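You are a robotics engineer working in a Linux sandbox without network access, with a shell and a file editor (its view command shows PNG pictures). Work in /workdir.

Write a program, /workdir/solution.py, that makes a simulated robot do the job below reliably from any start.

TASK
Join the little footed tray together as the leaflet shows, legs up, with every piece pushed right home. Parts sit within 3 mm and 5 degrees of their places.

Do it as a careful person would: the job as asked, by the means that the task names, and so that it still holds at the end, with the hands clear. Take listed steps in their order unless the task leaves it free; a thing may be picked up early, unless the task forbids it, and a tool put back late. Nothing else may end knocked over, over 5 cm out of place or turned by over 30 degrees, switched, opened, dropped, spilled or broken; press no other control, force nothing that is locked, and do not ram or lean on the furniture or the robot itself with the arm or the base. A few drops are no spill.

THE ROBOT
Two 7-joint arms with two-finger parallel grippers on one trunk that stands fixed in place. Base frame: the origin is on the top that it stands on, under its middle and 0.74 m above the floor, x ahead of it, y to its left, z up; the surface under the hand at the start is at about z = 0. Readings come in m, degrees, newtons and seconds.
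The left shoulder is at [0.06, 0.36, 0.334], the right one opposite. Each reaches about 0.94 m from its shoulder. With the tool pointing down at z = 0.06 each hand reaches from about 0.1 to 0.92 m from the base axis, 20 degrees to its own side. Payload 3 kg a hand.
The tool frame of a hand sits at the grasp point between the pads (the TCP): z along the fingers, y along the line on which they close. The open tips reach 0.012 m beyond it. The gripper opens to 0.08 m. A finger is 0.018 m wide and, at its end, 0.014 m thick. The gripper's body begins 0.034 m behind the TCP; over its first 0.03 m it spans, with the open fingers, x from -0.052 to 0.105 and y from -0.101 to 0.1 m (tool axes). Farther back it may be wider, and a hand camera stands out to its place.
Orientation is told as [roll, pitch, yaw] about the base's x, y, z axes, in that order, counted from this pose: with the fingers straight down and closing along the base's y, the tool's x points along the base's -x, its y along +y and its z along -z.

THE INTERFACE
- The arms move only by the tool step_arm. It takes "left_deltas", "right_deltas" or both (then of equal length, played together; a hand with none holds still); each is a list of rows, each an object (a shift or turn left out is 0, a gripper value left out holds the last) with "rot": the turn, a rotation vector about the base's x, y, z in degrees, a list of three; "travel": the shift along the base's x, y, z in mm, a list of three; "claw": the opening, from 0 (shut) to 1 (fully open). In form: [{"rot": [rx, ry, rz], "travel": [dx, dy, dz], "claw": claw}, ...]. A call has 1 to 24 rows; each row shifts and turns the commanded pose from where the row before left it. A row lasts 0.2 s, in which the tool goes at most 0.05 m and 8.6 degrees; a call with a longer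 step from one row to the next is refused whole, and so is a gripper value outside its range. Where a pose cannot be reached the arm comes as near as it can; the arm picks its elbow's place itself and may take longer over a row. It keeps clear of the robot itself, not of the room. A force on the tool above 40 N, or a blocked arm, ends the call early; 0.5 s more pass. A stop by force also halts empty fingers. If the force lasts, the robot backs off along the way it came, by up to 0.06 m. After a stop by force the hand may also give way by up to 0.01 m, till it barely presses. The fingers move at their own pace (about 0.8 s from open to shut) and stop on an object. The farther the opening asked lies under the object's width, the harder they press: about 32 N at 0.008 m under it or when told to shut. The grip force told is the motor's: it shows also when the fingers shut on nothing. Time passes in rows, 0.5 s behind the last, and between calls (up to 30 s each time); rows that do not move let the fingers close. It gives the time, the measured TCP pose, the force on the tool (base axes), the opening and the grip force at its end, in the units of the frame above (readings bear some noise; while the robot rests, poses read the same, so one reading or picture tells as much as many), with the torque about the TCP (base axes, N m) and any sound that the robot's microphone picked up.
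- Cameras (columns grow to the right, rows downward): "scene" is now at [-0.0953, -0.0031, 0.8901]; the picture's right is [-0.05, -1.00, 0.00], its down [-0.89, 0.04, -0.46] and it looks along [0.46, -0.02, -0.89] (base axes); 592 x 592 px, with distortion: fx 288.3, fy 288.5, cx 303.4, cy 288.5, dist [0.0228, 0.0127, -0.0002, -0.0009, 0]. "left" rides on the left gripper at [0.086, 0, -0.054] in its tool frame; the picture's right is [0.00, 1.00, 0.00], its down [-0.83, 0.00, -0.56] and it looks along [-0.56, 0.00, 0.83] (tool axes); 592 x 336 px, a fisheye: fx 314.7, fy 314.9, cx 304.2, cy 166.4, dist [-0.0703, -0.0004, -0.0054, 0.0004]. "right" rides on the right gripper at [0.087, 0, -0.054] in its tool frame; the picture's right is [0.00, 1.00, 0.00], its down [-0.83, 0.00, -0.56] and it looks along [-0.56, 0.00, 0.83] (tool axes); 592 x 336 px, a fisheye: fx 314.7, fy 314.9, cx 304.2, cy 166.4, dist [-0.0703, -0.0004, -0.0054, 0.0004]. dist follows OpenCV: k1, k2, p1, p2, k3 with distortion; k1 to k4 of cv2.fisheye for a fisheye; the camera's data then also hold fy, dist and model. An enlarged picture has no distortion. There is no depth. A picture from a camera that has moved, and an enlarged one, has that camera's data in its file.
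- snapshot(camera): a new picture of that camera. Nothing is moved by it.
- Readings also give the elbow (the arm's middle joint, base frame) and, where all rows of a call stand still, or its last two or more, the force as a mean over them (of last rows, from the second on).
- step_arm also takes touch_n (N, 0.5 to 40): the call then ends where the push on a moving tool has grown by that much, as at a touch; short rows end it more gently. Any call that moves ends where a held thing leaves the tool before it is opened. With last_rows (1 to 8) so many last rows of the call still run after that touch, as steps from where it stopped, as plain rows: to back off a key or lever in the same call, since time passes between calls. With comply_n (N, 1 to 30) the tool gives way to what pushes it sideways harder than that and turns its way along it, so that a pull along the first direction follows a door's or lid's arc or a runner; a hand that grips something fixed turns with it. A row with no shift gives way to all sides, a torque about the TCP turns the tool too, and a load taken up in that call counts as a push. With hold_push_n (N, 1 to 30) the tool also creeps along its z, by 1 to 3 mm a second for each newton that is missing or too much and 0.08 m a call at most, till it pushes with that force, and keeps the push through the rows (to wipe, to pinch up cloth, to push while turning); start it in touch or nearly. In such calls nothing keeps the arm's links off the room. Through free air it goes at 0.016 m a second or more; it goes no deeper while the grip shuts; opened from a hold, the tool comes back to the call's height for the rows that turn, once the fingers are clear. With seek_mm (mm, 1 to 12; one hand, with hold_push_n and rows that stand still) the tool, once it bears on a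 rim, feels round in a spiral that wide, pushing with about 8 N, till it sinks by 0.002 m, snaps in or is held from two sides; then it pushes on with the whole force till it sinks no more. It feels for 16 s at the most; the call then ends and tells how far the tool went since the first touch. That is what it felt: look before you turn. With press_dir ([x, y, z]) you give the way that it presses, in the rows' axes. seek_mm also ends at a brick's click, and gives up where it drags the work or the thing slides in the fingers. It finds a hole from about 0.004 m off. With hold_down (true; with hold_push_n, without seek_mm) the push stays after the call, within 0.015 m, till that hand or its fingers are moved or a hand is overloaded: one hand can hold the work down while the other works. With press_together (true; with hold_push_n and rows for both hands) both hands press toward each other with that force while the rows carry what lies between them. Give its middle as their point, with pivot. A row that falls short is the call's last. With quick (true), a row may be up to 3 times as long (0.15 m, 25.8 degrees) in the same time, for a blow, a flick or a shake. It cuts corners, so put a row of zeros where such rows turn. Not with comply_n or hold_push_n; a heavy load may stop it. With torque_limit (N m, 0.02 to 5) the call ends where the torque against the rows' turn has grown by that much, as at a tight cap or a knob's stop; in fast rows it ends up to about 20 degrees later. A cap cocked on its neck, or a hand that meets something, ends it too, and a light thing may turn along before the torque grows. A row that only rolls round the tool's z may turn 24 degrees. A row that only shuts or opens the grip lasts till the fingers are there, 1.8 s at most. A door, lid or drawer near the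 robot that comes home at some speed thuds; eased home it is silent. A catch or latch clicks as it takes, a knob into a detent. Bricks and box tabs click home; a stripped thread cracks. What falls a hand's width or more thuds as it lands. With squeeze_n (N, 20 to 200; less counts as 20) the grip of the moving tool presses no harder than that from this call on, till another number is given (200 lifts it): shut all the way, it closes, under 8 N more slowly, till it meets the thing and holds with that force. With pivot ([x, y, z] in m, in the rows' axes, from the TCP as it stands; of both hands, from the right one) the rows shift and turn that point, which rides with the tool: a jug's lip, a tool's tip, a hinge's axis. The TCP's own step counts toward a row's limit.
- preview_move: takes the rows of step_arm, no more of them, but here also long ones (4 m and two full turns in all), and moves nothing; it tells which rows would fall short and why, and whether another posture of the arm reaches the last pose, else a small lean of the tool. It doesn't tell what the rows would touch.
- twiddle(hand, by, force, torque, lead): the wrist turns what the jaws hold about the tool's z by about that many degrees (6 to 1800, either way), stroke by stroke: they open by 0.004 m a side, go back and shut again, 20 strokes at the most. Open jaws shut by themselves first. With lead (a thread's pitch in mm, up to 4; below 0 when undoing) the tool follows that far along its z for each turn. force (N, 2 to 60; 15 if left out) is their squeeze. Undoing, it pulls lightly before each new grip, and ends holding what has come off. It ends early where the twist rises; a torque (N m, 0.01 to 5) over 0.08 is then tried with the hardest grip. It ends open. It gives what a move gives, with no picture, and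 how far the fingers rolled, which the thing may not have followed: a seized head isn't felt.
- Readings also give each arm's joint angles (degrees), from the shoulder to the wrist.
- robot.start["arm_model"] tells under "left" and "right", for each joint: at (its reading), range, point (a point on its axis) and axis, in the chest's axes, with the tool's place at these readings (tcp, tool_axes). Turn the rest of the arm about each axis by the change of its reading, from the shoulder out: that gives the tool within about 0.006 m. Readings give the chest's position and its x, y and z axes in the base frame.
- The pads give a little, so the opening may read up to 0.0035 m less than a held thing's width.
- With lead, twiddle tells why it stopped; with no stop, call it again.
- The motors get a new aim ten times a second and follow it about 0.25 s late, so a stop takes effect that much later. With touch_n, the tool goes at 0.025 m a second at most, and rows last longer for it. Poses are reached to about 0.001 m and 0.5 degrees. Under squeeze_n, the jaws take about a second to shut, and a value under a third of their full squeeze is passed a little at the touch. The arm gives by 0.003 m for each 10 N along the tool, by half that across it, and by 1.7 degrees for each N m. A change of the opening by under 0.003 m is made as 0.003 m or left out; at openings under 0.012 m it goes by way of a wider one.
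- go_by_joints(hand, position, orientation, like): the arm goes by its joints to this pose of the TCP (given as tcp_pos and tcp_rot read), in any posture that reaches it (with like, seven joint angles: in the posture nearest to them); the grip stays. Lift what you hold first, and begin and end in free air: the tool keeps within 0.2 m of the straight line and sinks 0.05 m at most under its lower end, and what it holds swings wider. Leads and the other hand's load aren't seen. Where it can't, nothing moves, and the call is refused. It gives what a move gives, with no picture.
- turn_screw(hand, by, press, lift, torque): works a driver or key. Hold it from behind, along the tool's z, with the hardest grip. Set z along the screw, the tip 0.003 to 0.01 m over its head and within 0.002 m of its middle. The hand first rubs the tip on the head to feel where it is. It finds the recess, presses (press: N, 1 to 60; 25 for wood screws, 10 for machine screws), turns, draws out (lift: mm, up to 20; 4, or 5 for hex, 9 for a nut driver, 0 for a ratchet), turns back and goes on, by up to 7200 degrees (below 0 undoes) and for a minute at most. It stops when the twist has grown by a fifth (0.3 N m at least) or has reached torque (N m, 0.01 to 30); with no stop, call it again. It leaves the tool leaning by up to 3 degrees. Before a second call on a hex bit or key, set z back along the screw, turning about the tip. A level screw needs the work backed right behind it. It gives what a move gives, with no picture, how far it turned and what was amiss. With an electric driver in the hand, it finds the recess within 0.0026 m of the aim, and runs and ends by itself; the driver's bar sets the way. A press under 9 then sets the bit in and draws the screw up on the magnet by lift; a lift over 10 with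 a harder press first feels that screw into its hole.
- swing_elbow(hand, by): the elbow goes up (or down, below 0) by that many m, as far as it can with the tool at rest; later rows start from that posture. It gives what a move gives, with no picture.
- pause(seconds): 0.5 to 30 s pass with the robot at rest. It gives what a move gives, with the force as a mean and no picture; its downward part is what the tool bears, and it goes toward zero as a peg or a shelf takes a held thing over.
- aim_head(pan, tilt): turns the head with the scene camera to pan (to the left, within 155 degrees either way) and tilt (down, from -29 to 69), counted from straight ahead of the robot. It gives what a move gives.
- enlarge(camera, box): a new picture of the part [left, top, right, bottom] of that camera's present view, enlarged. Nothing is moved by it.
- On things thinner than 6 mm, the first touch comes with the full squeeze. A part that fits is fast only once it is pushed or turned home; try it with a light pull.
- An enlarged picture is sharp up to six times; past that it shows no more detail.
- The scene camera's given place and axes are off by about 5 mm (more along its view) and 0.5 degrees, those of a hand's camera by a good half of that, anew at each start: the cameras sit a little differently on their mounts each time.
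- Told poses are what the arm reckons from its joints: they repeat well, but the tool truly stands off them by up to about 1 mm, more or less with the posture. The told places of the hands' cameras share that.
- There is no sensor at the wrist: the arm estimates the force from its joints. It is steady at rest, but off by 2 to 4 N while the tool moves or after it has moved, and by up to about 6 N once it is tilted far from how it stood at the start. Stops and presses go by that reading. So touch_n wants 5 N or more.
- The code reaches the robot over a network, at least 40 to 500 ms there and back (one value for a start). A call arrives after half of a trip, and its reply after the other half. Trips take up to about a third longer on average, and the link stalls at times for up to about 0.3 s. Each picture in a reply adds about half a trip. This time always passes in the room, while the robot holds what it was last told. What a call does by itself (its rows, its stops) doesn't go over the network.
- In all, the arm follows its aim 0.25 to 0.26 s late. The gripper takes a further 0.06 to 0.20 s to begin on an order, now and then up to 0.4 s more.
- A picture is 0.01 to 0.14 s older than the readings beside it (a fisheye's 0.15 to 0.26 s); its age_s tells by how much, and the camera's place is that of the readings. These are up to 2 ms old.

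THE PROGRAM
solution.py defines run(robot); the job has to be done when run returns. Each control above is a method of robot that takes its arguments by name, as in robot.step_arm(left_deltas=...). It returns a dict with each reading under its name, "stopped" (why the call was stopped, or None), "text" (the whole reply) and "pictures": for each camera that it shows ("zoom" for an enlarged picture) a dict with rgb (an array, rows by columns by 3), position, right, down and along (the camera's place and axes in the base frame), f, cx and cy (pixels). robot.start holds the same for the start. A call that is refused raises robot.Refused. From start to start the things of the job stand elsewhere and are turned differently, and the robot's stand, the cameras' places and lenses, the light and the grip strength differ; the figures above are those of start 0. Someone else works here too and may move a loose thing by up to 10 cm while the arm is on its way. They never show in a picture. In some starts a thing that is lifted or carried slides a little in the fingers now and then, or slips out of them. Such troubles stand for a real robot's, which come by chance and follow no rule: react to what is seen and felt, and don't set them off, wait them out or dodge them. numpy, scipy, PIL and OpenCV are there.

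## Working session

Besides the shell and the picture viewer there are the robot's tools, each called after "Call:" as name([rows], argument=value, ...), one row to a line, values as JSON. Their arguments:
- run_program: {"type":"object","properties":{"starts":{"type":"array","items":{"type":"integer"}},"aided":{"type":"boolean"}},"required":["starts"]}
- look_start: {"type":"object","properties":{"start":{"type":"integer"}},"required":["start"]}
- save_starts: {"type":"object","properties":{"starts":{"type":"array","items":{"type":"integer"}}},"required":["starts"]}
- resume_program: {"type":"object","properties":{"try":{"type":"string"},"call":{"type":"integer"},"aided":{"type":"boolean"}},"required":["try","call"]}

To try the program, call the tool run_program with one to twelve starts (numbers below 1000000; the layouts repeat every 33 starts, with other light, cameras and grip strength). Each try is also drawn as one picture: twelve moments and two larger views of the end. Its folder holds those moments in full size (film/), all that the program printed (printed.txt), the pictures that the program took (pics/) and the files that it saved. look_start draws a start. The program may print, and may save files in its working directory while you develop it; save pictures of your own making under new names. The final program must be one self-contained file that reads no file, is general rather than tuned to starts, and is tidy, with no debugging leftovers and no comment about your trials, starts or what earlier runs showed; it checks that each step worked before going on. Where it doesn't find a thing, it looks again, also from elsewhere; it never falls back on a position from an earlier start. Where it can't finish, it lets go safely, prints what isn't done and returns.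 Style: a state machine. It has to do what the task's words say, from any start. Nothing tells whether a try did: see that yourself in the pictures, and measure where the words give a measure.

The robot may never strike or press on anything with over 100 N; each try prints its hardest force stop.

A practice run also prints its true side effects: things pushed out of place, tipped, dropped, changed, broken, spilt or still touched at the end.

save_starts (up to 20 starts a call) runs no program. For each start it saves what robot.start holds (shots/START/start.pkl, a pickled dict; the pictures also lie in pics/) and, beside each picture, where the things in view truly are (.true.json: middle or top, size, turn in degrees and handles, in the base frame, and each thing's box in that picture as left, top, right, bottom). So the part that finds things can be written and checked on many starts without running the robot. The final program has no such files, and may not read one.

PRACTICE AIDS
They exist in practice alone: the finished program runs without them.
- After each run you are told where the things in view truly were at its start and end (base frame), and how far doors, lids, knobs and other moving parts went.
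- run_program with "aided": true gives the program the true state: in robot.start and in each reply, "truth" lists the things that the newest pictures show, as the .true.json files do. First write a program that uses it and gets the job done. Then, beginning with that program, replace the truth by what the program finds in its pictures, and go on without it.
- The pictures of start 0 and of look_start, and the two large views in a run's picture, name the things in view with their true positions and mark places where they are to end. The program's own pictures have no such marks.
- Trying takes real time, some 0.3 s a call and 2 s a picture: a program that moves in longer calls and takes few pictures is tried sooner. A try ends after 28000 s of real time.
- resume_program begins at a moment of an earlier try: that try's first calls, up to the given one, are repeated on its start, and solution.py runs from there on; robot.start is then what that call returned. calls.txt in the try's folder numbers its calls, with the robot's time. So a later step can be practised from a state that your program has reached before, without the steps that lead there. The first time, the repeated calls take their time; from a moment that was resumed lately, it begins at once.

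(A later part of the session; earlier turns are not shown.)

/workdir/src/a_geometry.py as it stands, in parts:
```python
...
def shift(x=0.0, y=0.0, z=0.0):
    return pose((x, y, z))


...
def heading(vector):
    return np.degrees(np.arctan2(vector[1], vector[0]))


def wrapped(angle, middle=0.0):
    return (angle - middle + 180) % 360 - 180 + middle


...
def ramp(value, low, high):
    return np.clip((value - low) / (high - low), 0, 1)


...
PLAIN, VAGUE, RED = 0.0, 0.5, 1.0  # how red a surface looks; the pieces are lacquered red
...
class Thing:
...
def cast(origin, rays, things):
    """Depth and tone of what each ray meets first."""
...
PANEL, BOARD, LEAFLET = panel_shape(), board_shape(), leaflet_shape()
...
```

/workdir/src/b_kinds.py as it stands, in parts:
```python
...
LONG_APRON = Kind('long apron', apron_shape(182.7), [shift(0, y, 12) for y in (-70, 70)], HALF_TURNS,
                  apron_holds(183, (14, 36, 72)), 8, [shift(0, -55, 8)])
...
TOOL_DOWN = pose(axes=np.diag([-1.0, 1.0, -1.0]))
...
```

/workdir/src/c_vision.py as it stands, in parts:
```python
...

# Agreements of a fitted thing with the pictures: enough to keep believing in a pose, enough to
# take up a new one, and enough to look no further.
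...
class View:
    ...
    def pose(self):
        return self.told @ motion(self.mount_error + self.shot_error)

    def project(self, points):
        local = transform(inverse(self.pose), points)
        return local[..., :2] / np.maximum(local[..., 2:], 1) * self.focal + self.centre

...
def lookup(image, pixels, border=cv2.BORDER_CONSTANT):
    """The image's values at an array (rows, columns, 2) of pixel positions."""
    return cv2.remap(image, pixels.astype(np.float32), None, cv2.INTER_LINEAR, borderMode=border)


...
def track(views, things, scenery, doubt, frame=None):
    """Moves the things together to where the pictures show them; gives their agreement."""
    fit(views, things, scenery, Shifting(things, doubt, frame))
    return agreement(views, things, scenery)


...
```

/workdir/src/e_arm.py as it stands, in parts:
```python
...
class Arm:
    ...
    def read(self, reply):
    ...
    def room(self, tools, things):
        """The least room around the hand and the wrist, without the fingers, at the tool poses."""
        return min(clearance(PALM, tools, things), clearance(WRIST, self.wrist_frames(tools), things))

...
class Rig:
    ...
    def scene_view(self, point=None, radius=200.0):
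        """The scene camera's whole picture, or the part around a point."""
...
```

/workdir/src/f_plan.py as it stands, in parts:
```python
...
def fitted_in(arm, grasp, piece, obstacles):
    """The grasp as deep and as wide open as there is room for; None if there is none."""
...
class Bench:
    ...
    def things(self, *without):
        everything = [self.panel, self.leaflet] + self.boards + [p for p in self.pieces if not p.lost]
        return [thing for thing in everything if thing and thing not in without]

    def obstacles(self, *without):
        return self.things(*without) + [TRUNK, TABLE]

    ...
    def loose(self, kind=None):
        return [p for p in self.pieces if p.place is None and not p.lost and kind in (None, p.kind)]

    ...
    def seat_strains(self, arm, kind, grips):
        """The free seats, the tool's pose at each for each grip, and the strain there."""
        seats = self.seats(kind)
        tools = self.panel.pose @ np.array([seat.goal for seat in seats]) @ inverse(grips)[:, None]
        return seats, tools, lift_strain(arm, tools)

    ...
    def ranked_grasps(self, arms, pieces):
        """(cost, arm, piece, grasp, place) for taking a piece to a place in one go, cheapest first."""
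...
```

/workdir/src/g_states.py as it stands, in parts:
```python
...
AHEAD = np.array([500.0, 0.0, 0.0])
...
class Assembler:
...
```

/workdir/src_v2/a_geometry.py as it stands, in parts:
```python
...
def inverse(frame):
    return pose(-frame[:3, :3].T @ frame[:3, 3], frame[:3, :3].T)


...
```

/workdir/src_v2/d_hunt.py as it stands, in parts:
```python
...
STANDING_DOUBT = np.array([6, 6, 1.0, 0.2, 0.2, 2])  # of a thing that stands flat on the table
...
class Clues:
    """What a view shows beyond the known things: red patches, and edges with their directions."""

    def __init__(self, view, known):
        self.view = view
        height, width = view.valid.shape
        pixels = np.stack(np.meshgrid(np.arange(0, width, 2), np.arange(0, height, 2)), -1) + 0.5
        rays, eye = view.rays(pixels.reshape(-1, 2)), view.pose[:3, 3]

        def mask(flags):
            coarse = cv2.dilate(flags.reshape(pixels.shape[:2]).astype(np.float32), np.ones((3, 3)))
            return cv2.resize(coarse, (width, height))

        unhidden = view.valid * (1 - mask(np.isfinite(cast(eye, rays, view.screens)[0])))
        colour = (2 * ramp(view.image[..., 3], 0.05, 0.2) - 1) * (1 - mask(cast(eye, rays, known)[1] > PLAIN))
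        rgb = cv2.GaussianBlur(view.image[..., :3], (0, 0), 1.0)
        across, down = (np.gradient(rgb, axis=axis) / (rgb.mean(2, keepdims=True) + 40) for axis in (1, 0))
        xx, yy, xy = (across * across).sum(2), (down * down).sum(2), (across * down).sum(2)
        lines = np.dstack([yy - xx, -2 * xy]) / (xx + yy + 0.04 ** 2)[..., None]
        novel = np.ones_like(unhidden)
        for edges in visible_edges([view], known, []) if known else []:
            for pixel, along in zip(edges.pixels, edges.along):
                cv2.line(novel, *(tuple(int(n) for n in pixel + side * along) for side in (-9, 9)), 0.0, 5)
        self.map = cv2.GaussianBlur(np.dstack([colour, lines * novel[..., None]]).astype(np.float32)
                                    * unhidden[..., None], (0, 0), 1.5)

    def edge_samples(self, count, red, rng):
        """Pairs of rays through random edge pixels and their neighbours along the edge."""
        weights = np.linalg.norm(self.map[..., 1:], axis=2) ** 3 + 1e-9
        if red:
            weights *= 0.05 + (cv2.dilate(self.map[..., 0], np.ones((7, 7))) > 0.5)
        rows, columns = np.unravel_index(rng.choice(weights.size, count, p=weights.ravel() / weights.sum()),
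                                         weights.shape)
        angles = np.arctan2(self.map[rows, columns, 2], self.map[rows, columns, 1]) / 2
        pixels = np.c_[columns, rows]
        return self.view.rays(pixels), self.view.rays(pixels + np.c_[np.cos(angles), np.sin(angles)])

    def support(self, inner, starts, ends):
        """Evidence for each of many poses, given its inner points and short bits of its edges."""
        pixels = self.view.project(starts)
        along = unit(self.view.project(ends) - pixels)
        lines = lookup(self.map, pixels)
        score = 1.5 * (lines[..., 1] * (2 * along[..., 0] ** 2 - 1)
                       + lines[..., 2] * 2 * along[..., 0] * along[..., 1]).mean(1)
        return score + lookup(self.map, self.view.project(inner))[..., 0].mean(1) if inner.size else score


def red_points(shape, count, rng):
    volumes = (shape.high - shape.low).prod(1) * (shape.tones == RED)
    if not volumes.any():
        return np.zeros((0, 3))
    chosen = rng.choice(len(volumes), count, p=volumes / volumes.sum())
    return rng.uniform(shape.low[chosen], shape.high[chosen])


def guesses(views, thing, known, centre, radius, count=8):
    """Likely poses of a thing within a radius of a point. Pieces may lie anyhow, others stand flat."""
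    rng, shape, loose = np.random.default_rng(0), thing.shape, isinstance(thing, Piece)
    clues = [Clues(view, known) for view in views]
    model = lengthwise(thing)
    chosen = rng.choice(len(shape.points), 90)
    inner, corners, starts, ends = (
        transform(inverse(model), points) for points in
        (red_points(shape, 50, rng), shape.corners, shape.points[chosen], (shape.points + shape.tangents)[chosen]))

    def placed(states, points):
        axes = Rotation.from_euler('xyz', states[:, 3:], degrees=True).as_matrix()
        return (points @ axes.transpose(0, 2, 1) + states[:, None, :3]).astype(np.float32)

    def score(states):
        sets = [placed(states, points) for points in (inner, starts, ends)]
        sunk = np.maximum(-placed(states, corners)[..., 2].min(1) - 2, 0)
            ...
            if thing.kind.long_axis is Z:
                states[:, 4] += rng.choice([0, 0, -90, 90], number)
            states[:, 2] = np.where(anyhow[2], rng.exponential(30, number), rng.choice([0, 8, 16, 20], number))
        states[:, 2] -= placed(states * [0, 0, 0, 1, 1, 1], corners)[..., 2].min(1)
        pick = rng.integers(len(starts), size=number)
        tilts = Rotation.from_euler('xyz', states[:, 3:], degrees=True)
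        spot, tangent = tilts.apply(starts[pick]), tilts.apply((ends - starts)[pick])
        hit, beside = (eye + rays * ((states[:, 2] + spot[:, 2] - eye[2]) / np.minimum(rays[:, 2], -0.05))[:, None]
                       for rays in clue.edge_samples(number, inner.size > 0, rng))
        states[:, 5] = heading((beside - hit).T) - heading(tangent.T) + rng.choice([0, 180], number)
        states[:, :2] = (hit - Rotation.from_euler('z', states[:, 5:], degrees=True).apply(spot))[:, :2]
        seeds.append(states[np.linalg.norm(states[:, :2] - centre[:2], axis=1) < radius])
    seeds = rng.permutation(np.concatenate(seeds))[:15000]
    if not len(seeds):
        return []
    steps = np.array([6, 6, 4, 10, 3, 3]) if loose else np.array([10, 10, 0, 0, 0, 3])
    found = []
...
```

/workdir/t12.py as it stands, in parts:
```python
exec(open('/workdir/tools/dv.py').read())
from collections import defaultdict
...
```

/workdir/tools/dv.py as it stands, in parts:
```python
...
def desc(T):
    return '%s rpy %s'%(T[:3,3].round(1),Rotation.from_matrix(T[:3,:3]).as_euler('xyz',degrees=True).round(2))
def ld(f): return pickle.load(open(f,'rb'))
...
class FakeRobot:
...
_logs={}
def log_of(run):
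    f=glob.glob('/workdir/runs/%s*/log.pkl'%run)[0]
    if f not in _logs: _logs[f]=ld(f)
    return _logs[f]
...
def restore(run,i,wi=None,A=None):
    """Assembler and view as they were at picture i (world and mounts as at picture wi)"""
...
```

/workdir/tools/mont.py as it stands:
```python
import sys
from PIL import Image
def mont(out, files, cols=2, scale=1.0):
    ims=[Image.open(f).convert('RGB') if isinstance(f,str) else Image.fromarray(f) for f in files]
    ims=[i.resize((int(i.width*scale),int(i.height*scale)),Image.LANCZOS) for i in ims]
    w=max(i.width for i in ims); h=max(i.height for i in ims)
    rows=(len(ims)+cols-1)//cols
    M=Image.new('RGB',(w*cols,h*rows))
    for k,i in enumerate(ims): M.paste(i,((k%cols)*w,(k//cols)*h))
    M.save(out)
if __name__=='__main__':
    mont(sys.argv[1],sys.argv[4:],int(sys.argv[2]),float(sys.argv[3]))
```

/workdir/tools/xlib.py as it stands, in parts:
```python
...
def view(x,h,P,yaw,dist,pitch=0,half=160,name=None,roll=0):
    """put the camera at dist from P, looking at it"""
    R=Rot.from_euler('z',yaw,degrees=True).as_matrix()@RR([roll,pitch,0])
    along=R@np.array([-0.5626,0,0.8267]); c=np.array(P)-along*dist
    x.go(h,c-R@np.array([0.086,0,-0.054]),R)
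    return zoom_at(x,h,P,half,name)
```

View /workdir/view/a.png

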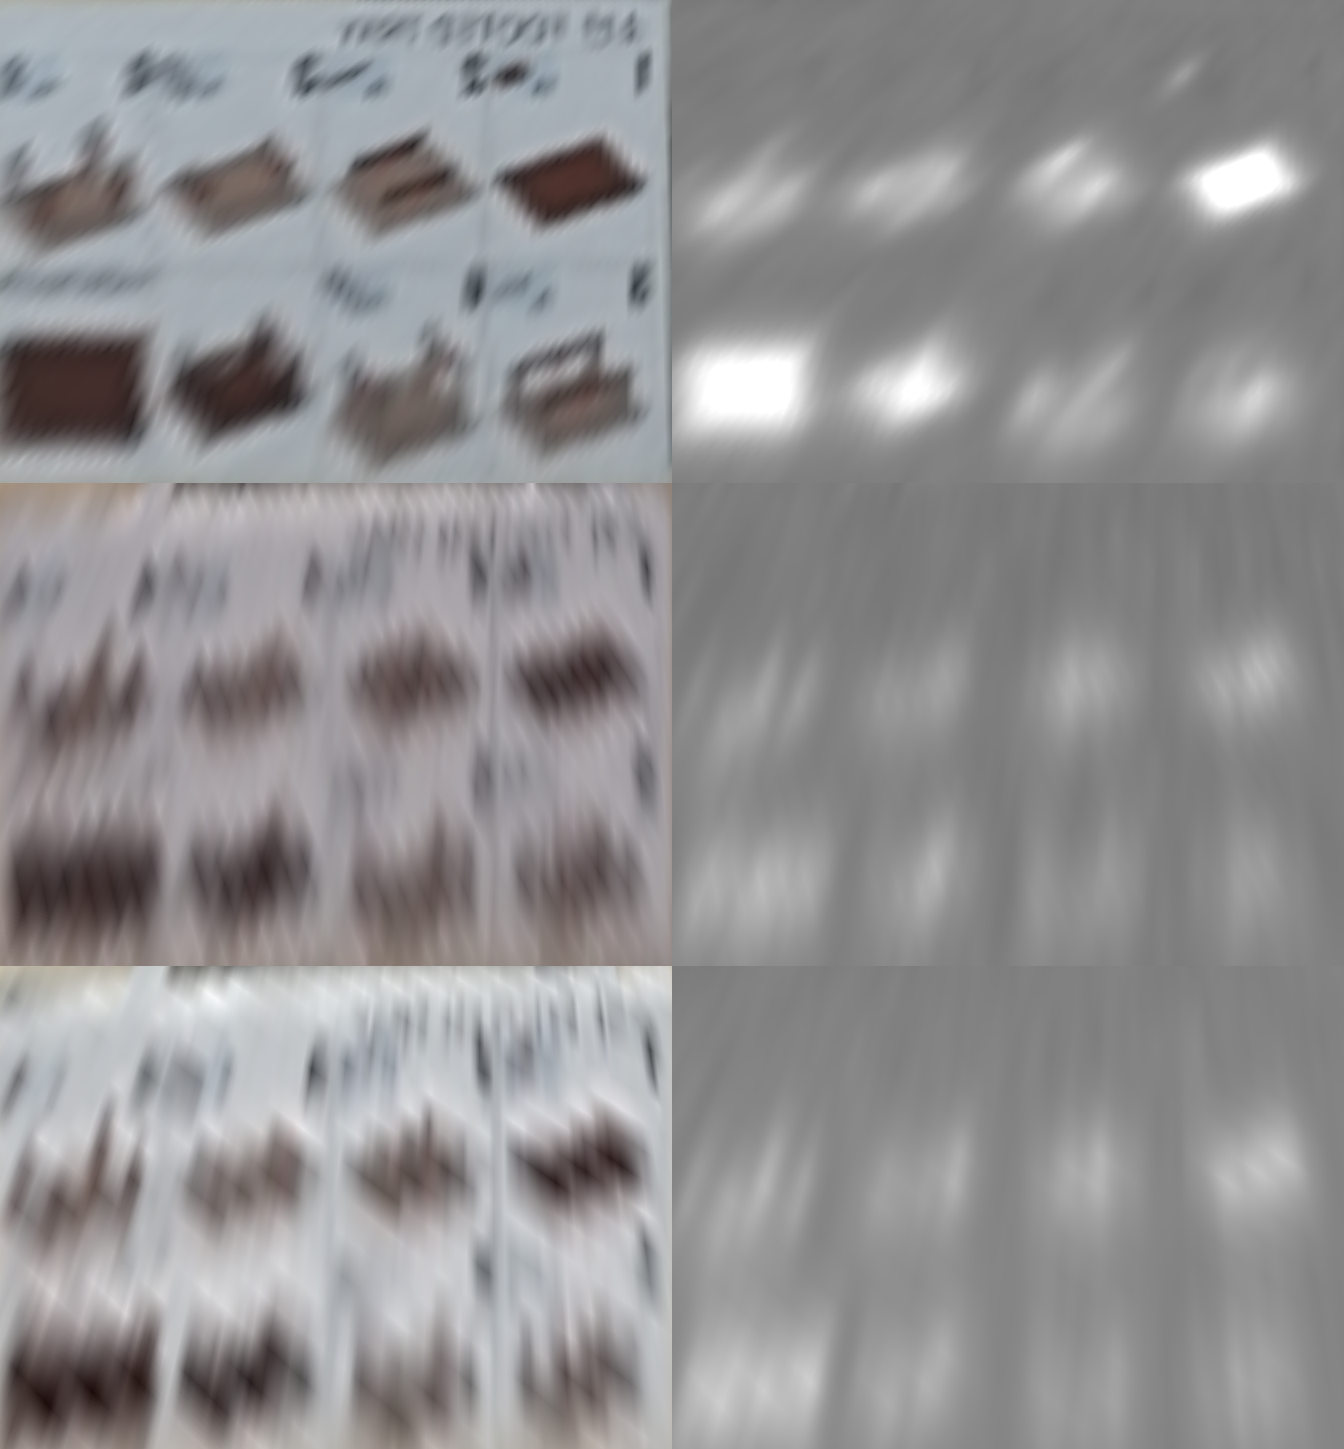

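```bash
cd /workdir; cp -r src src_v3; python - <<'E'
import re
p='/workdir/src/d_hunt.py'; s=open(p).read()
s=s.replace('''    """What a view shows beyond the known things: red patches, and edges with their directions."""

    def __init__(self, view, known):''','''    """What a view shows beyond the known things: red (or grey) patches, and edges with their directions."""

    def __init__(self, view, known, red):''')
s=s.replace('''        colour = (2 * ramp(view.image[..., 3], 0.05, 0.2) - 1) * (1 - mask(cast(eye, rays, known)[1] > PLAIN))
        rgb = cv2.GaussianBlur(view.image[..., :3], (0, 0), 1.0)
''','''        rgb = cv2.GaussianBlur(view.image[..., :3], (0, 0), 1.0)
        colour = ramp(view.image[..., 3], 0.05, 0.2) if red else ramp((rgb[..., 2] + 1) / (rgb[..., 0] + 12), 0.72, 0.84)
        colour = (2 * colour - 1) * (1 - mask(cast(eye, rays, known)[1] > PLAIN))
''')
s=s.replace('''    def edge_samples(self, count, red, rng):''','''    def edge_samples(self, count, rng):''')
s=s.replace('''        if red:
            weights *= 0.05 + (cv2.dilate(self.map[..., 0], np.ones((7, 7))) > 0.5)
''','''        weights *= 0.05 + (cv2.dilate(self.map[..., 0], np.ones((7, 7))) > 0.5)
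''')
s=s.replace('''        return score + lookup(self.map, self.view.project(inner))[..., 0].mean(1) if inner.size else score
''','''        return score + lookup(self.map, self.view.project(inner))[..., 0].mean(1)
''')
s=s.replace('''def red_points(shape, count, rng):
    volumes = (shape.high - shape.low).prod(1) * (shape.tones == RED)
    if not volumes.any():
        return np.zeros((0, 3))
''','''def inner_points(shape, count, rng):
    """Random points within the blocks that give the shape its colour."""
    volumes = (shape.high - shape.low).prod(1) * (shape.tones == shape.tones.max())
''')
s=s.replace("red_points(shape, 50, rng)","inner_points(shape, 50, rng)")
s=s.replace("Clues(view, known) for view","Clues(view, known, RED in shape.tones) for view")
s=s.replace("clue.edge_samples(number, inner.size > 0, rng)","clue.edge_samples(number, rng)")
open(p,'w').write(s)
p='/workdir/src/c_vision.py'; s=open(p).read()
s=s.replace('''    return cv2.remap(image, pixels.astype''','''    if not pixels.size:
        return np.zeros(pixels.shape[:2] + image.shape[2:])
    return cv2.remap(image, pixels.astype''')
open(p,'w').write(s)
E
cat > t14.py <<'E'
exec(open('/workdir/tools/dv.py').read())
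def test(tag,v,truth):
    t=Thing('leaflet',LEAFLET,np.eye(4)); qs=[]
    for w in guesses([v],t,[],0.6*AHEAD,750):
        t.pose=w; q=track([v],[t],[],STANDING_DOUBT); qs.append((round(q,2),int(t.pose[0,3]),int(t.pose[1,3]),int(heading(t.pose[:3,0]))))
    best=max(qs); other=max([q for q in qs if np.hypot(q[1]-best[1],q[2]-best[2])>30 or abs(wrapped(q[3]-best[3]))>8]+[(0,)])
    print(tag,best,'rank',qs.index(best),'other',other,'truth',truth)
for f in sorted(glob.glob('/workdir/runs/0[12][09]_*/log.pkl')):
    run=f.split('/')[-2]
    if run[:3] in('019','020'):
        A,v=restore(run,0); test(run,v,None); _logs.clear()
for s in range(35):
    st=ld('/workdir/shots/%d/start.pkl'%s); A=Assembler(FakeRobot(st)); A.rig.picture=lambda *a:st['pictures']['scene']
    T=json.load(open('/workdir/shots/%d/pics/000_scene.true.json'%s)); T=T if isinstance(T,list) else T.get('things',T)
    test(s,A.rig.scene_view(),[(t['centre'][:2],t['yaw']) for t in T if 'leaflet' in t['name']])
E
python t14.py
```

```text
019_start1 (0.7, 261, -27, 87) rank 0 other (0.34, 256, -111, 87) truth None
019_start2 (0.68, 242, 130, 94) rank 2 other (0.43, 249, 47, 94) truth None
019_start3 (0.61, 197, -28, 89) rank 2 other (0.32, 197, 10, 89) truth None
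019_start4 (0.58, 225, 78, 96) rank 0 other (0.37, 235, -2, 97) truth None
020_start1 (0.7, 202, 67, 103) rank 0 other (0.44, 192, 109, 103) truth None
020_start10 (0.69, 208, -4, 101) rank 0 other (0.38, 195, 41, 101) truth None
020_start14 (0.64, 335, 402, 49) rank 0 other (0.46, 326, 411, -131) truth None
020_start15 (0.7, 202, 67, 103) rank 0 other (0.44, 192, 109, 103) truth None
020_start20 (0.71, 223, 32, 99) rank 0 other (0.39, 237, -49, 98) truth None
020_start24 (0.52, -276, 377, 92) rank 1 other (0.4, -323, 374, -87) truth None
020_start5 (0.73, 209, 69, 79) rank 2 other (0.52, 149, 82, -101) truth None
020_start6 (0.72, 220, 57, 83) rank 0 other (0.49, 166, 65, -97) truth None
0 (0.68, 188, 43, 95) rank 1 other (0.37, 193, -32, 95) truth [([0.192, 0.046], 95.0)]
1 (0.71, 261, -27, 87) rank 0 other (0.34, 256, -111, 87) truth []
2 (0.68, 241, 130, 94) rank 3 other (0.43, 245, 82, 94) truth [([0.24, 0.131], 95.0)]
3 (0.61, 197, -28, 89) rank 0 other (0.4, 198, 55, 89) truth [([0.192, -0.039], 89.0)]
4 (0.6, 225, 79, 96) rank 1 other (0.38, 234, -2, 96) truth [([0.223, 0.078], 98.0)]
5 (0.72, 209, 69, 79) rank 0 other (0.52, 149, 82, -101) truth [([0.219, 0.068], 79.0)]
6 (0.74, 221, 57, 83) rank 3 other (0.49, 165, 65, -97) truth [([0.223, 0.057], 84.0)]
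7 (0.72, 213, 56, 81) rank 3 other (0.47, 159, 65, -99) truth [([0.209, 0.053], 81.0)]
8 (0.6, 171, 53, 95) rank 0 other (0.33, 180, -46, 95) truth []
9 (0.7, 222, 19, 79) rank 0 other (0.43, -274, -64, -179) truth [([0.22, 0.024], 79.0)]
10 (0.76, 208, -3, 101) rank 0 other (0.39, 195, 40, 101) truth []
11 (0.69, 213, 49, 75) rank 0 other (0.47, 153, 65, -104) truth [([0.216, 0.054], 77.0)]
12 (0.69, 241, 0, 72) rank 2 other (0.43, 196, 14, -107) truth [([0.241, -0.012], 73.0)]
13 (0.68, 239, 44, 87) rank 0 other (0.39, 237, -35, 87) truth [([0.243, 0.042], 88.0)]
14 (0.51, 326, 410, -131) rank 0 other (0.45, 359, 431, -132) truth [([0.332, 0.389], 49.0)]
15 (0.67, 202, 67, 103) rank 0 other (0.4, 220, -12, 103) truth [([0.203, 0.065], 103.0)]
16 (0.6, 224, 85, 92) rank 0 other (0.23, -252, -149, -99) truth []
17 (0.7, 195, -3, 86) rank 1 other (0.38, 192, -84, 87) truth [([0.201, -0.006], 87.0)]
18 (0.59, 236, 51, 106) rank 0 other (0.38, 253, -27, 104) truth []
19 (0.65, 244, 62, 95) rank 3 other (0.33, 252, -10, 96) truth [([0.242, 0.065], 96.0)]
20 (0.71, 223, 32, 99) rank 1 other (0.29, -347, -118, -109) truth []
21 (0.67, 319, 369, 48) rank 0 other (0.51, 269, 412, -130) truth [([0.329, 0.373], 49.0)]
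22 (0.67, 233, 10, 97) rank 0 other (0.36, 243, -71, 97) truth [([0.224, 0.001], 97.0)]
23 (0.46, 328, 383, -134) rank 1 other (0.44, 365, 443, -130) truth [([0.335, 0.371], 46.0)]
24 (0.52, -276, 377, 92) rank 1 other (0.39, -323, 374, -87) truth []
25 (0.56, 209, 66, 80) rank 4 other (0.35, 201, 24, 80) truth []
26 (0.6, 209, 78, 91) rank 1 other (0.38, 211, 5, 91) truth [([0.209, 0.073], 92.0)]
27 (0.66, 190, 52, 82) rank 0 other (0.49, 127, 62, -98) truth []
28 (0.54, 170, -6, 91) rank 0 other (0.33, 171, -76, 91) truth []
29 (0.56, 194, 44, 95) rank 0 other (0.35, 202, -36, 95) truth []
30 (0.61, 188, 37, 84) rank 0 other (0.39, 179, -45, 84) truth []
31 (0.65, 234, 2, 76) rank 0 other (0.37, 232, 4, -101) truth [([0.223, 0.01], 76.0)]
32 (0.62, 208, 66, 82) rank 2 other (0.38, 198, -15, 82) truth [([0.212, 0.064], 83.0)]
33 (0.68, 200, 36, 95) rank 2 other (0.4, 205, -47, 94) truth [([0.192, 0.046], 95.0)]
34 (0.68, 260, -28, 87) rank 0 other (0.33, 255, -108, 86) truth [([0.259, -0.026], 87.0)]
```

```bash
cd /workdir; sed -i "s#glob.glob('/workdir/runs/%s\*/log.pkl'%run)\[0\]#(glob.glob('/workdir/runs/%s/log.pkl'%run) or glob.glob('/workdir/runs/%s*/log.pkl'%run))[0]#" tools/dv.py; grep -n "   pic\|^\[" runs/020_start24/log.txt | sed -n 1,32p | tr '\n' ';'; cat t4.py; cat > t15.py <<'E'
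exec(open('/workdir/tools/dv.py').read())
A,v=restore('020_start24',17); b=A.bench
for t in b.things(): print(t.name,desc(t.pose),getattr(t,'place',None))
ps=b.loose(LONG_APRON)
for c,arm,piece,g,place in b.ranked_grasps(A.rig.arms,ps)[:12]:
    f=fitted_in(arm,g,piece,b.obstacles(piece))
    print('%.2f'%c,arm.side,place,desc(g.tool@TOOL_DOWN),f is not None)
    if f:
        seats,(tools,),(strains,)=b.seat_strains(arm,piece.kind,[inverse(f.tool)@piece.pose])
        for t,s in zip(tools,strains):
            way=[shift(z=h)@t for h in (0,20,45,80,130)]
            print('    ',desc(t@TOOL_DOWN),'%.2f'%s,[(o.name,round(arm.room(way,[o]))) for o in b.obstacles(piece) if arm.room(way,[o])<6])
E
python t15.py
```

```text
1:[survey] t=0 cpu=0 ;2:   pic 0 scene;4:   pic 1 scene;6:   pic 2 scene;8:   pic 3 scene;10:   pic 4 scene;12:   pic 5 left;14:[calibrate] t=29 cpu=7 ;15:   pic 6 scene;16:   pic 7 scene;17:   pic 8 left;18:   pic 9 left;19:   pic 10 left;20:   pic 11 left;21:   pic 12 left;22:   pic 13 left;24:   pic 14 right;25:   pic 15 right;26:   pic 16 right;63:[choose] t=96 cpu=20 ;64:[approach] t=96 cpu=20 right long apron cost 0.00 open 28 place 1;65:   pic 17 right;68:[grasp] t=115 cpu=20 ;73:[carry] t=126 cpu=20 ;74:[line_up] t=133 cpu=20 ;75:   pic 18 right;78:   pic 19 scene;81:[insert] t=134 cpu=20 ;93:[press] t=146 cpu=20 ;94:[release] t=148 cpu=20 ;96:   pic 20 right;99:   pic 21 scene;exec(open('/workdir/tools/dv.py').read())
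class FakeRobot:
    class Refused(Exception): pass
    def __init__(s,n): s.start=ld('shots/%d/start.pkl'%n)
def truth_bench(n):
    tr=json.load(open('shots/%d/pics/000_scene.true.json'%n))['things']; b=Bench()
    P=lambda t:shift(*np.array(t['centre'][:2])*1000)@turn(Z,t['yaw'])
    for t in tr:
        if 'panel' in t['name']: b.panel=Thing('panel',PANEL,P(t))
        if 'leaflet' in t['name']: b.leaflet=Thing('leaflet',LEAFLET,P(t))
        if 'board' in t['name']:
            b.boards.append(Thing('board',BOARD,P(t))); b.pieces+=[Piece(k,P(t)@w) for k in LEAFLET_ORDER for w in k.shelf]
        if 'runner' in t['name']: b.pieces.append(Piece(RUNNER,shift(z=t['foot_top_z'][1]*1000-14)@P(t)))
    return b
if __name__=='__main__':
  for n in map(int,sys.argv[1:]):
    A=Assembler(FakeRobot(n)); A.bench=b=truth_bench(n); print('start',n)
    while b.next_kind() and b.loose(b.next_kind()):
        t=time.time(); j=next(b.jobs(A.rig.arms,b.loose(b.next_kind())),None)
        if not j: print('none'); break
        grip=inverse(j.grasp.tool)@j.piece.pose; seat=next(b.placements(j.arm,j.piece,grip,j.grasp.hold.width,j.place),None)
        if not seat: print('detour',j.piece.name); break
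        end=b.panel.pose@seat.goal@inverse(grip)
        j.arm.held,j.arm.grip=j.piece,grip; r=A.route(j.arm,shift(z=20)@j.grasp.tool,shift(z=j.piece.kind.entry+20)@end); j.arm.held=None
        print(j.arm.side,j.piece.name,'cost %.2f'%j.grasp.cost,'open',j.grasp.opening,inverse(grip)[:3,3].round(1),j.arm.polar(j.grasp.tool).round(),j.arm.polar(end).round(),j.arm.strain([j.grasp.tool,end]),'carry z %d'%r[0][2,3],'%.1fs'%(time.time()-t))
        j.piece.place=seat.place; j.piece.pose=b.panel.pose@seat.goal
panel [271.6 226.6   0.1] rpy [-0.02 -0.01 87.14] None
leaflet [1010.3  212.7    1.1] rpy [ 0.42  0.13 89.99] None
board [269.  -70.3  -0.1] rpy [-0.   -0.01 91.37] None
board [273.  549.4  -0. ] rpy [ 0.01 -0.04 82.25] None
long apron [324.  -68.9   8.1] rpy [ 0.05 -0.03 91.37] None
short apron [380.9 -67.7   7.9] rpy [ 0.05 -0.01 91.34] None
leg [ 273.2 -170.1    9.7] rpy [ 0.02 -0.07 91.43] None
leg [268.5  29.6   9.9] rpy [ 0.02  0.05 91.38] None
stretcher [214.  -71.6  16.5] rpy [ 0.02  0.02 91.37] None
long apron [327.5 541.8   7.9] rpy [ 0.05 -0.07 82.26] None
short apron [383.9 534.2   8. ] rpy [ 0.02 -0.04 82.26] None
leg [261.5 450.    9.8] rpy [-0.02 -0.02 82.24] None
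leg [288.4 648.2   9.9] rpy [ 0.05 -0.06 82.25] None
stretcher [218.5 556.7  16.5] rpy [ 0.   -0.03 82.24] None
foot runner [ 155.5 -192.1    9.7] rpy [ 0.21 -5.58 83.27] None
foot runner [154.4 581.8  30.4] rpy [-179.43   -0.07   94.32] None
0.46 right 1 [324.3 -82.9  32.1] rpy [ 0.05  0.   91.37] True
     [340.8 209.1  36.1] rpy [-0.02  0.02 87.14] 0.00 []
     [342.2 237.1  36.2] rpy [  0.02   0.04 -92.86] 0.97 []
     [201.  216.1  36.1] rpy [-0.02  0.02 87.14] 0.00 []
     [202.4 244.1  36.1] rpy [  0.02   0.04 -92.86] 0.45 [('trunk', -11)]
0.69 right 1 [324.3 -82.9  32.1] rpy [ 0.05 15.   91.38] True
     [340.8 209.1  36.1] rpy [-0.02 15.02 87.13] 0.02 []
     [342.2 237.1  36.2] rpy [  0.02  15.04 -92.86] 1.20 []
     [201.  216.1  36.1] rpy [-0.02 15.02 87.13] 0.02 [('trunk', -14)]
     [202.4 244.1  36.1] rpy [  0.02  15.04 -92.86] 0.54 [('trunk', -11)]
0.73 right 1 [ 324.9 -104.9   32.1] rpy [ 0.05  0.   91.37] False
0.87 right 1 [ 324.9 -104.9   32.1] rpy [ 0.05 15.   91.38] True
     [339.7 187.1  36.1] rpy [-0.02 15.02 87.13] 0.02 []
     [343.3 259.1  36.2] rpy [  0.02  15.04 -92.86] 1.15 []
     [199.9 194.1  36.1] rpy [-0.02 15.02 87.13] 0.02 [('trunk', -10)]
     [203.5 266.   36.1] rpy [  0.02  15.04 -92.86] 0.52 [('trunk', -19)]
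1.00 right 1 [324.3 -82.9  32.1] rpy [ 0.05  0.   91.37] True
     [340.8 209.1  36.1] rpy [-0.02  0.02 87.14] 0.00 []
     [342.2 237.1  36.2] rpy [  0.02   0.04 -92.86] 0.97 []
     [201.  216.1  36.1] rpy [-0.02  0.02 87.14] 0.00 []
     [202.4 244.1  36.1] rpy [  0.02   0.04 -92.86] 0.45 [('trunk', -11)]
1.03 right 0 [324.3 -82.9  32.1] rpy [ 0.05  0.   91.37] True
     [340.8 209.1  36.1] rpy [-0.02  0.02 87.14] 0.00 []
     [342.2 237.1  36.2] rpy [  0.02   0.04 -92.86] 0.97 []
     [201.  216.1  36.1] rpy [-0.02  0.02 87.14] 0.00 []
     [202.4 244.1  36.1] rpy [  0.02   0.04 -92.86] 0.45 [('trunk', -11)]
1.12 right 1 [324.3 -82.9  32.1] rpy [  0.05 -15.    91.36] False
1.18 right 1 [324.3 -82.9  32.1] rpy [ 0.05 30.   91.4 ] False
1.26 right 0 [324.3 -82.9  32.1] rpy [ 0.05 15.   91.38] True
     [340.8 209.1  36.1] rpy [-0.02 15.02 87.13] 0.02 []
     [342.2 237.1  36.2] rpy [  0.02  15.04 -92.86] 1.20 []
     [201.  216.1  36.1] rpy [-0.02 15.02 87.13] 0.02 [('trunk', -14)]
     [202.4 244.1  36.1] rpy [  0.02  15.04 -92.86] 0.54 [('trunk', -11)]
1.29 right 1 [ 324.9 -104.9   32.1] rpy [ 0.05 30.   91.4 ] False
1.29 right 1 [324.3 -82.9  32.1] rpy [ 0.05 15.   91.38] True
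     [340.8 209.1  36.1] rpy [-0.02 15.02 87.13] 0.02 []
     [342.2 237.1  36.2] rpy [  0.02  15.04 -92.86] 1.20 []
     [201.  216.1  36.1] rpy [-0.02 15.02 87.13] 0.02 [('trunk', -14)]
     [202.4 244.1  36.1] rpy [  0.02  15.04 -92.86] 0.54 [('trunk', -11)]
1.30 right 1 [ 324.9 -104.9   32.1] rpy [ 0.05  0.   91.37] False
```

```bash
cd /workdir; sed -i "s/restore('020_start24',17)/restore('020_start24',22)/" t15.py; python t15.py | tail -n +17
```

```text
1.86 left 0 [325.6 527.9  31.9] rpy [ 0.05 30.   82.29] False
2.07 left 0 [325.6 527.9  31.9] rpy [ 0.05 15.   82.27] False
2.09 left 0 [325.6 527.9  31.9] rpy [ 0.06 45.   82.31] False
2.30 left 0 [322.7 506.1  31.9] rpy [ 0.05 30.   82.29] False
2.39 left 0 [322.7 506.1  31.9] rpy [ 0.06 45.   82.31] False
2.51 left 0 [332.4 577.4  32. ] rpy [ 0.05 15.   82.27] False
2.55 left 0 [325.6 527.9  31.9] rpy [ 0.09 58.   82.34] False
2.59 left 0 [329.4 555.6  31.9] rpy [ 0.05 30.   82.29] False
2.61 left 0 [322.7 506.1  31.9] rpy [ 0.05 15.   82.27] False
2.61 left 0 [332.4 577.4  32. ] rpy [ 0.05 30.   82.29] False
2.63 left 0 [329.4 555.6  31.9] rpy [ 0.05 15.   82.27] True
     [342.  237.3  36.2] rpy [-0.04 15.05 87.23] 1.94 [('trunk', -58)]
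     [340.6 209.3  36.2] rpy [  0.04  15.1  -92.75] 0.61 [('trunk', -12)]
2.78 left 0 [332.4 577.4  32. ] rpy [ -0.05  15.   -97.75] False
```

```bash
cd /workdir; sed -n '262,300p;432,530p' runs/020_start15/log.txt | grep -v "^      off" | cut -c1-190
```

```text
   track leg 1 q 0.68 [-0.4 -0.2  0.1 -0.4  0.1 -0.1] sd 3.0
   misfit leg xy 0.2 z -0.1..-0.1
Joined a leg.
[choose] t=362 cpu=23 
    straighten right [-58.6, -23.3, 0.6, 129.7, 0.0, 73.7, -0.4] None
[approach] t=370 cpu=23 left leg cost 0.00 open 36 place 1
   pic 37 left
   track leg 1 q 0.77 [ 0.3  0.1  0.2 -0.  -0.   0. ] sd 0.8
   track leg 1 q 0.77 [ 0.4  0.1  0.2 -0.  -0.   0.1] sd 5.0
[grasp] t=376 cpu=23 
    l [570.1 260.2 175.8] [-0.2  0.2  3.4] F[2.3 1.1 0. ] gap 36.6 j[-23  11  34] 
    l [570.5 259.8 105. ] [-0.3  0.2  3.5] F[-0.8  1.4  1. ] gap 36.6 j[-19  20  28] 
    l [570.5 259.9 105. ] [-0.3  0.2  3.4] F[-0.7  1.5  1.1] gap 16.0 j[-19  20  28] 
    l [570.8 259.8 125.3] [-0.3  0.2  3.4] F[1.  2.  0.7] gap 15.0 j[-20  18  30] 
[carry] t=386 cpu=23 
Setback: the left arm fell short.
[recover] t=396 cpu=23 
[step_aside] t=396 cpu=23 
    l [649.6 121.  202.5] [ -0.1   0.4 176.7] F[1.7 0.4 0.9] gap 15.0 j[-28  39  59] 
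   pic 38 scene
   track panel 6 q 0.79 [ 0.1 -0.3  0.4  0.  -0.  -0. ] sd 0.8
   track panel 6 q 0.79 [ 0.  -0.3  0.5  0.  -0.  -0. ] sd 5.0
[carry] t=405 cpu=24 
[line_up] t=409 cpu=24 
   pic 39 left
   track panel 6 q 0.67 [ 0.7  0.1  0.2 -0.1 -0.  -0. ] sd 0.8
   track panel 6 q 0.68 [ 0.8  0.   0.1 -0.1 -0.  -0. ] sd 5.0
   pic 40 scene
   track leg 1 q 0.35 [-0.3  0.1  0.   0.  -0.   0. ] sd 0.5
   track leg 1 q 0.38 [-2.7  0.2  7.8  0.2  1.3 -0. ] sd 5.0
   track leg 1 q 0.73 [-0.3  0.2 26.4  0.3 -0.7 -0. ] sd 7.5
   track leg 1 q 0.73 [ 0.1  0.2 14.4  0.3 -0.8 -0. ] sd 7.5
   track leg 1 q 0.38 [-9.5  1.3 -9.8 -0.1  8.1  0.1] sd 7.5
   track leg 1 q 0.73 [-2.9  0.2 14.7  0.3 14.1  0. ] sd 7.5
   track leg 1 q 0.75 [ -0.9   0.2  25.7   0.3 -14.8  -0.1] sd 7.5
   track leg 1 q 0.75 [  2.2   0.3  14.2   0.3 -14.8  -0.1] sd 7.5
   track leg 1 q 0.30 [  4.2   0.8 -12.5  -0.1   7.4   0.1] sd 7.5
   track leg 1 q 0.35 [-3.4  0.8  5.6  0.5  7.3  0.3] sd 7.5
   track leg 1 q 0.75 [ -0.9   0.2  25.7   0.3 -29.7  -0.2] sd 7.5
    straighten left [-59.1, -23.5, 0.9, 130.0, 0.7, 73.4, -0.6] None
[approach] t=550 cpu=29 right stretcher cost 0.00 open 46 place 1
   pic 57 right
   track stretcher 1 q 0.70 [-0.7  0.2  0.2  0.  -0.   0. ] sd 0.8
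   track stretcher 1 q 0.70 [-0.7  0.2  0.2  0.  -0.   0. ] sd 5.0
[grasp] t=557 cpu=29 
    r [ 522.  -334.8  155.2] [ 0.3 -0.1 88.2] F[-0.1 -1.1 -0.5] gap 46.7 j[-6  4  9] 
    r [ 522.  -334.4   21.8] [ 0.3 -0.1 88.1] F[0.2 0.3 2.1] gap 46.7 j[-3 25  4] 
    r [ 522.1 -334.3   22.1] [ 0.3 -0.1 88.2] F[0.  0.4 2.4] gap 26.4 j[-3 25  4] 
    r [ 522.1 -333.9   41.8] [ 0.3 -0.1 88.2] F[ 0.6 -0.8  0.9] gap 26.4 j[-4 22  6] 
[carry] t=568 cpu=29 
    r [ 534.9 -317.4  160.1] [ 0.3  0.  88.2] F[1.5 0.7 1.7] gap 0.0 j[-6  5 10] stopped in row 5 (right hand): the held thing left the tool; the commanded pose is now the measured one
Setback: the right arm was stopped: stopped in row 5 (right hand): the held thing left the tool; the commanded pose is now the measured one.
[recover] t=570 cpu=29 
    r [ 534.8 -317.2  210. ] [ 0.3 -0.1 88.1] F[ 0.3 -1.8 -0.1] gap 0.0 j[-6 -1 11] 
[search] t=573 cpu=29 
   pic 58 right
   pic 59 right
   pic 60 right
   track long apron 1 q 0.68 [ 0.7  0.   0.8 -0.1 -0.  -0. ] sd 0.8
   track long apron 1 q 0.68 [ 0.7 -0.3  0.9 -1.7 -0.1  0.1] sd 3.0
   misfit long apron xy 0.7 z 0.7..0.8
   track leg 1 q 0.57 [ 0.4  0.1 -0.6 -0.  -0.  -0.1] sd 0.8
   track leg 1 q 0.57 [ 0.5  0.2 -0.6 -0.7 -0.2 -0.3] sd 3.0
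   hunt leg q 0.21 [678.5 -17.   43.4] [-175.   -16.9 -118.9] 2.2s
   misfit leg xy 0.6 z 0.4..0.5
   track leg 1 q 0.57 [ 0.5 -0.9 -0.1 -0.  -0.   0. ] sd 0.8
   track leg 1 q 0.57 [ 0.6 -0.9 -0.1 -0.6 -0.   0.2] sd 3.0
   hunt leg q 0.25 [494.6 -73.4  73.2] [107.1 -62.9 -32.8] 2.2s
   misfit leg xy 0.9 z 0.5..0.5
   track long apron 1 q 0.66 [ 1.3  0.   0.5  0.  -0.  -0. ] sd 0.8
   track long apron 1 q 0.67 [ 1.3  0.   0.5  0.1 -0.  -0.1] sd 3.0
   misfit long apron xy 1.3 z 0.5..0.5
   track short apron 1 q 0.65 [ 0.1 -0.4  0.8 -0.  -0.  -0. ] sd 0.8
   track short apron 1 q 0.68 [ 0.2 -0.2  0.8  1.1  0.2 -0.2] sd 3.0
   misfit short apron xy 0.5 z 0.8..0.8
   track foot runner 1 q 0.37 [-0.9  1.2 -0.2  0.   0.   0.1] sd 0.8
   track foot runner 1 q 0.68 [-1.   4.6 -0.  -0.6  0.   3.1] sd 3.0
   hunt stretcher q 0.68 [ 483.3 -325.9   21.7] [ 89.7   0.2 -96.5] 2.5s
   track stretcher 1 q 0.27 [ 1.5  1.3 -0.9  0.   0.   0.1] sd 0.8
   track stretcher 1 q 0.23 [ 1.  -1.1  0.3  0.   0.   0. ] sd 0.8
[choose] t=592 cpu=38 
[approach] t=606 cpu=40 right stretcher cost 1.60 open 30 place None
   pic 61 right
   track stretcher 1 q 0.68 [ 0.2  0.6 -0.  -0.  -0.   0. ] sd 0.8
   track stretcher 1 q 0.68 [ 0.2  0.7 -0.1 -0.  -0.   0.1] sd 5.0
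[grasp] t=615 cpu=40 
    r [ 474.5 -409.4  154.4] [ 0.6  0.  83.6] F[ 2.1 -0.6  1.5] gap 29.9 j[-19  -3  12] 
    r [ 473.2 -410.    21.7] [ 0.6  0.  83.6] F[0.9 0.7 0.9] gap 29.9 j[-14  22   5] 
    r [ 473.  -410.    21.7] [ 0.6  0.  83.6] F[1.  1.1 0.6] gap 11.1 j[-14  22   5] 
    r [ 472.8 -409.8   41.7] [ 0.6  0.1 83.6] F[ 0.2  0.8 -0.5] gap 11.1 j[-16  18   7] 
[carry] t=626 cpu=40 
[hand_over] t=626 cpu=40 
   pic 62 right
   pic 63 left
   track stretcher 1 q 0.77 [ 0.1  0.4 -0.6 -0.4  0.2 -0.2] sd 1.5
   track stretcher 1 q 0.77 [ 0.1  0.4 -0.6 -0.5  0.3 -0.2] sd 6.0
    l [621.8 -91.3 231. ] [ 44.8   0.3 179. ] F[0.6 2.7 1.5] gap 46.2 j[ 3 34 36] 
    r [ 496.8 -113.2  254.4] [45.2 -0.1 -1.1] F[2.1 0.4 0.5] gap 25.0 j[-12  -5  32] 
[carry] t=661 cpu=41 
[line_up] t=666 cpu=41 
   pic 64 left
   track panel 9 q 0.68 [ 0.5  0.3  0.4  0.   0.  -0.1] sd 0.8
   track panel 9 q 0.68 [ 0.4  0.3  0.5  0.1  0.  -0.1] sd 5.0
   pic 65 scene
   track stretcher 1 q 0.68 [ 0.1  0.3  0.1 -0.  -0.   0.1] sd 0.5
   track stretcher 1 q 0.70 [ 0.   0.3  0.2 -0.2 -0.3  0.2] sd 5.0
[insert] t=667 cpu=41 
    l [505.9  66.1 156.4] [  0.3   0.  -93.6] F[ 0.4  0.5 -0.3] gap 26.4 j[33 13  1] 
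    l [505.7  66.  149.8] [  0.3   0.  -93.6] F[ 2.   1.5 -0.2] gap 26.4 j[33 14  1] 
    l [505.9  65.8 141. ] [  0.3   0.  -93.6] F[-0.3  2.3  0.1] gap 26.4 j[33 15  1] 
    l [505.9  65.8 141. ] [  0.3   0.  -93.6] F[-0.2  2.3  0. ] gap 26.4 j[33 15  1] 
    l [506.8  66.1  81.2] [  0.2   0.3 -93.6] F[0.6 2.7 2.5] gap 26.4 j[35 23 -1] stopped in row 21 (left hand): the force on the tool changed by as much as was asked; the commanded pose now
   height left 0.0
[press] t=679 cpu=41 
[release] t=681 cpu=41 
    l [506.7  65.6 116.5] [  0.2   0.3 -93.6] F[1.1 2.7 0.5] gap 40.3 j[35 18 -1] 
   pic 66 left
   track panel 10 q 0.77 [ 0.1 -0.2  0.5  0.1  0.   0. ] sd 0.8
   track panel 10 q 0.77 [ 0.1 -0.1  0.6  0.1  0.  -0. ] sd 5.0
   pic 67 scene
   track stretcher 1 q 0.70 [-0.4  0.1  0.1  0.   0.  -0. ] sd 0.8
   track stretcher 1 q 0.70 [-0.4  0.2  0.2  1.4  0.1 -0.1] sd 3.0
   misfit stretcher xy 0.5 z 0.1..0.1
Joined a stretcher.
[choose] t=688 cpu=42 
Setback: no hand can take a stretcher.
[recover] t=688 cpu=43 
    l [506.3  65.1 211. ] [  0.2   0.3 -93.6] F[ 1.8  2.2 -1.1] gap 80.1 j[34  7 -1] 
[search] t=694 cpu=43 
   pic 68 left
   pic 69 left
   pic 70 left
   track board 2 q 0.81 [ 0.  -0.1 -0.3 -0.1 -0.   0. ] sd 0.8
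```

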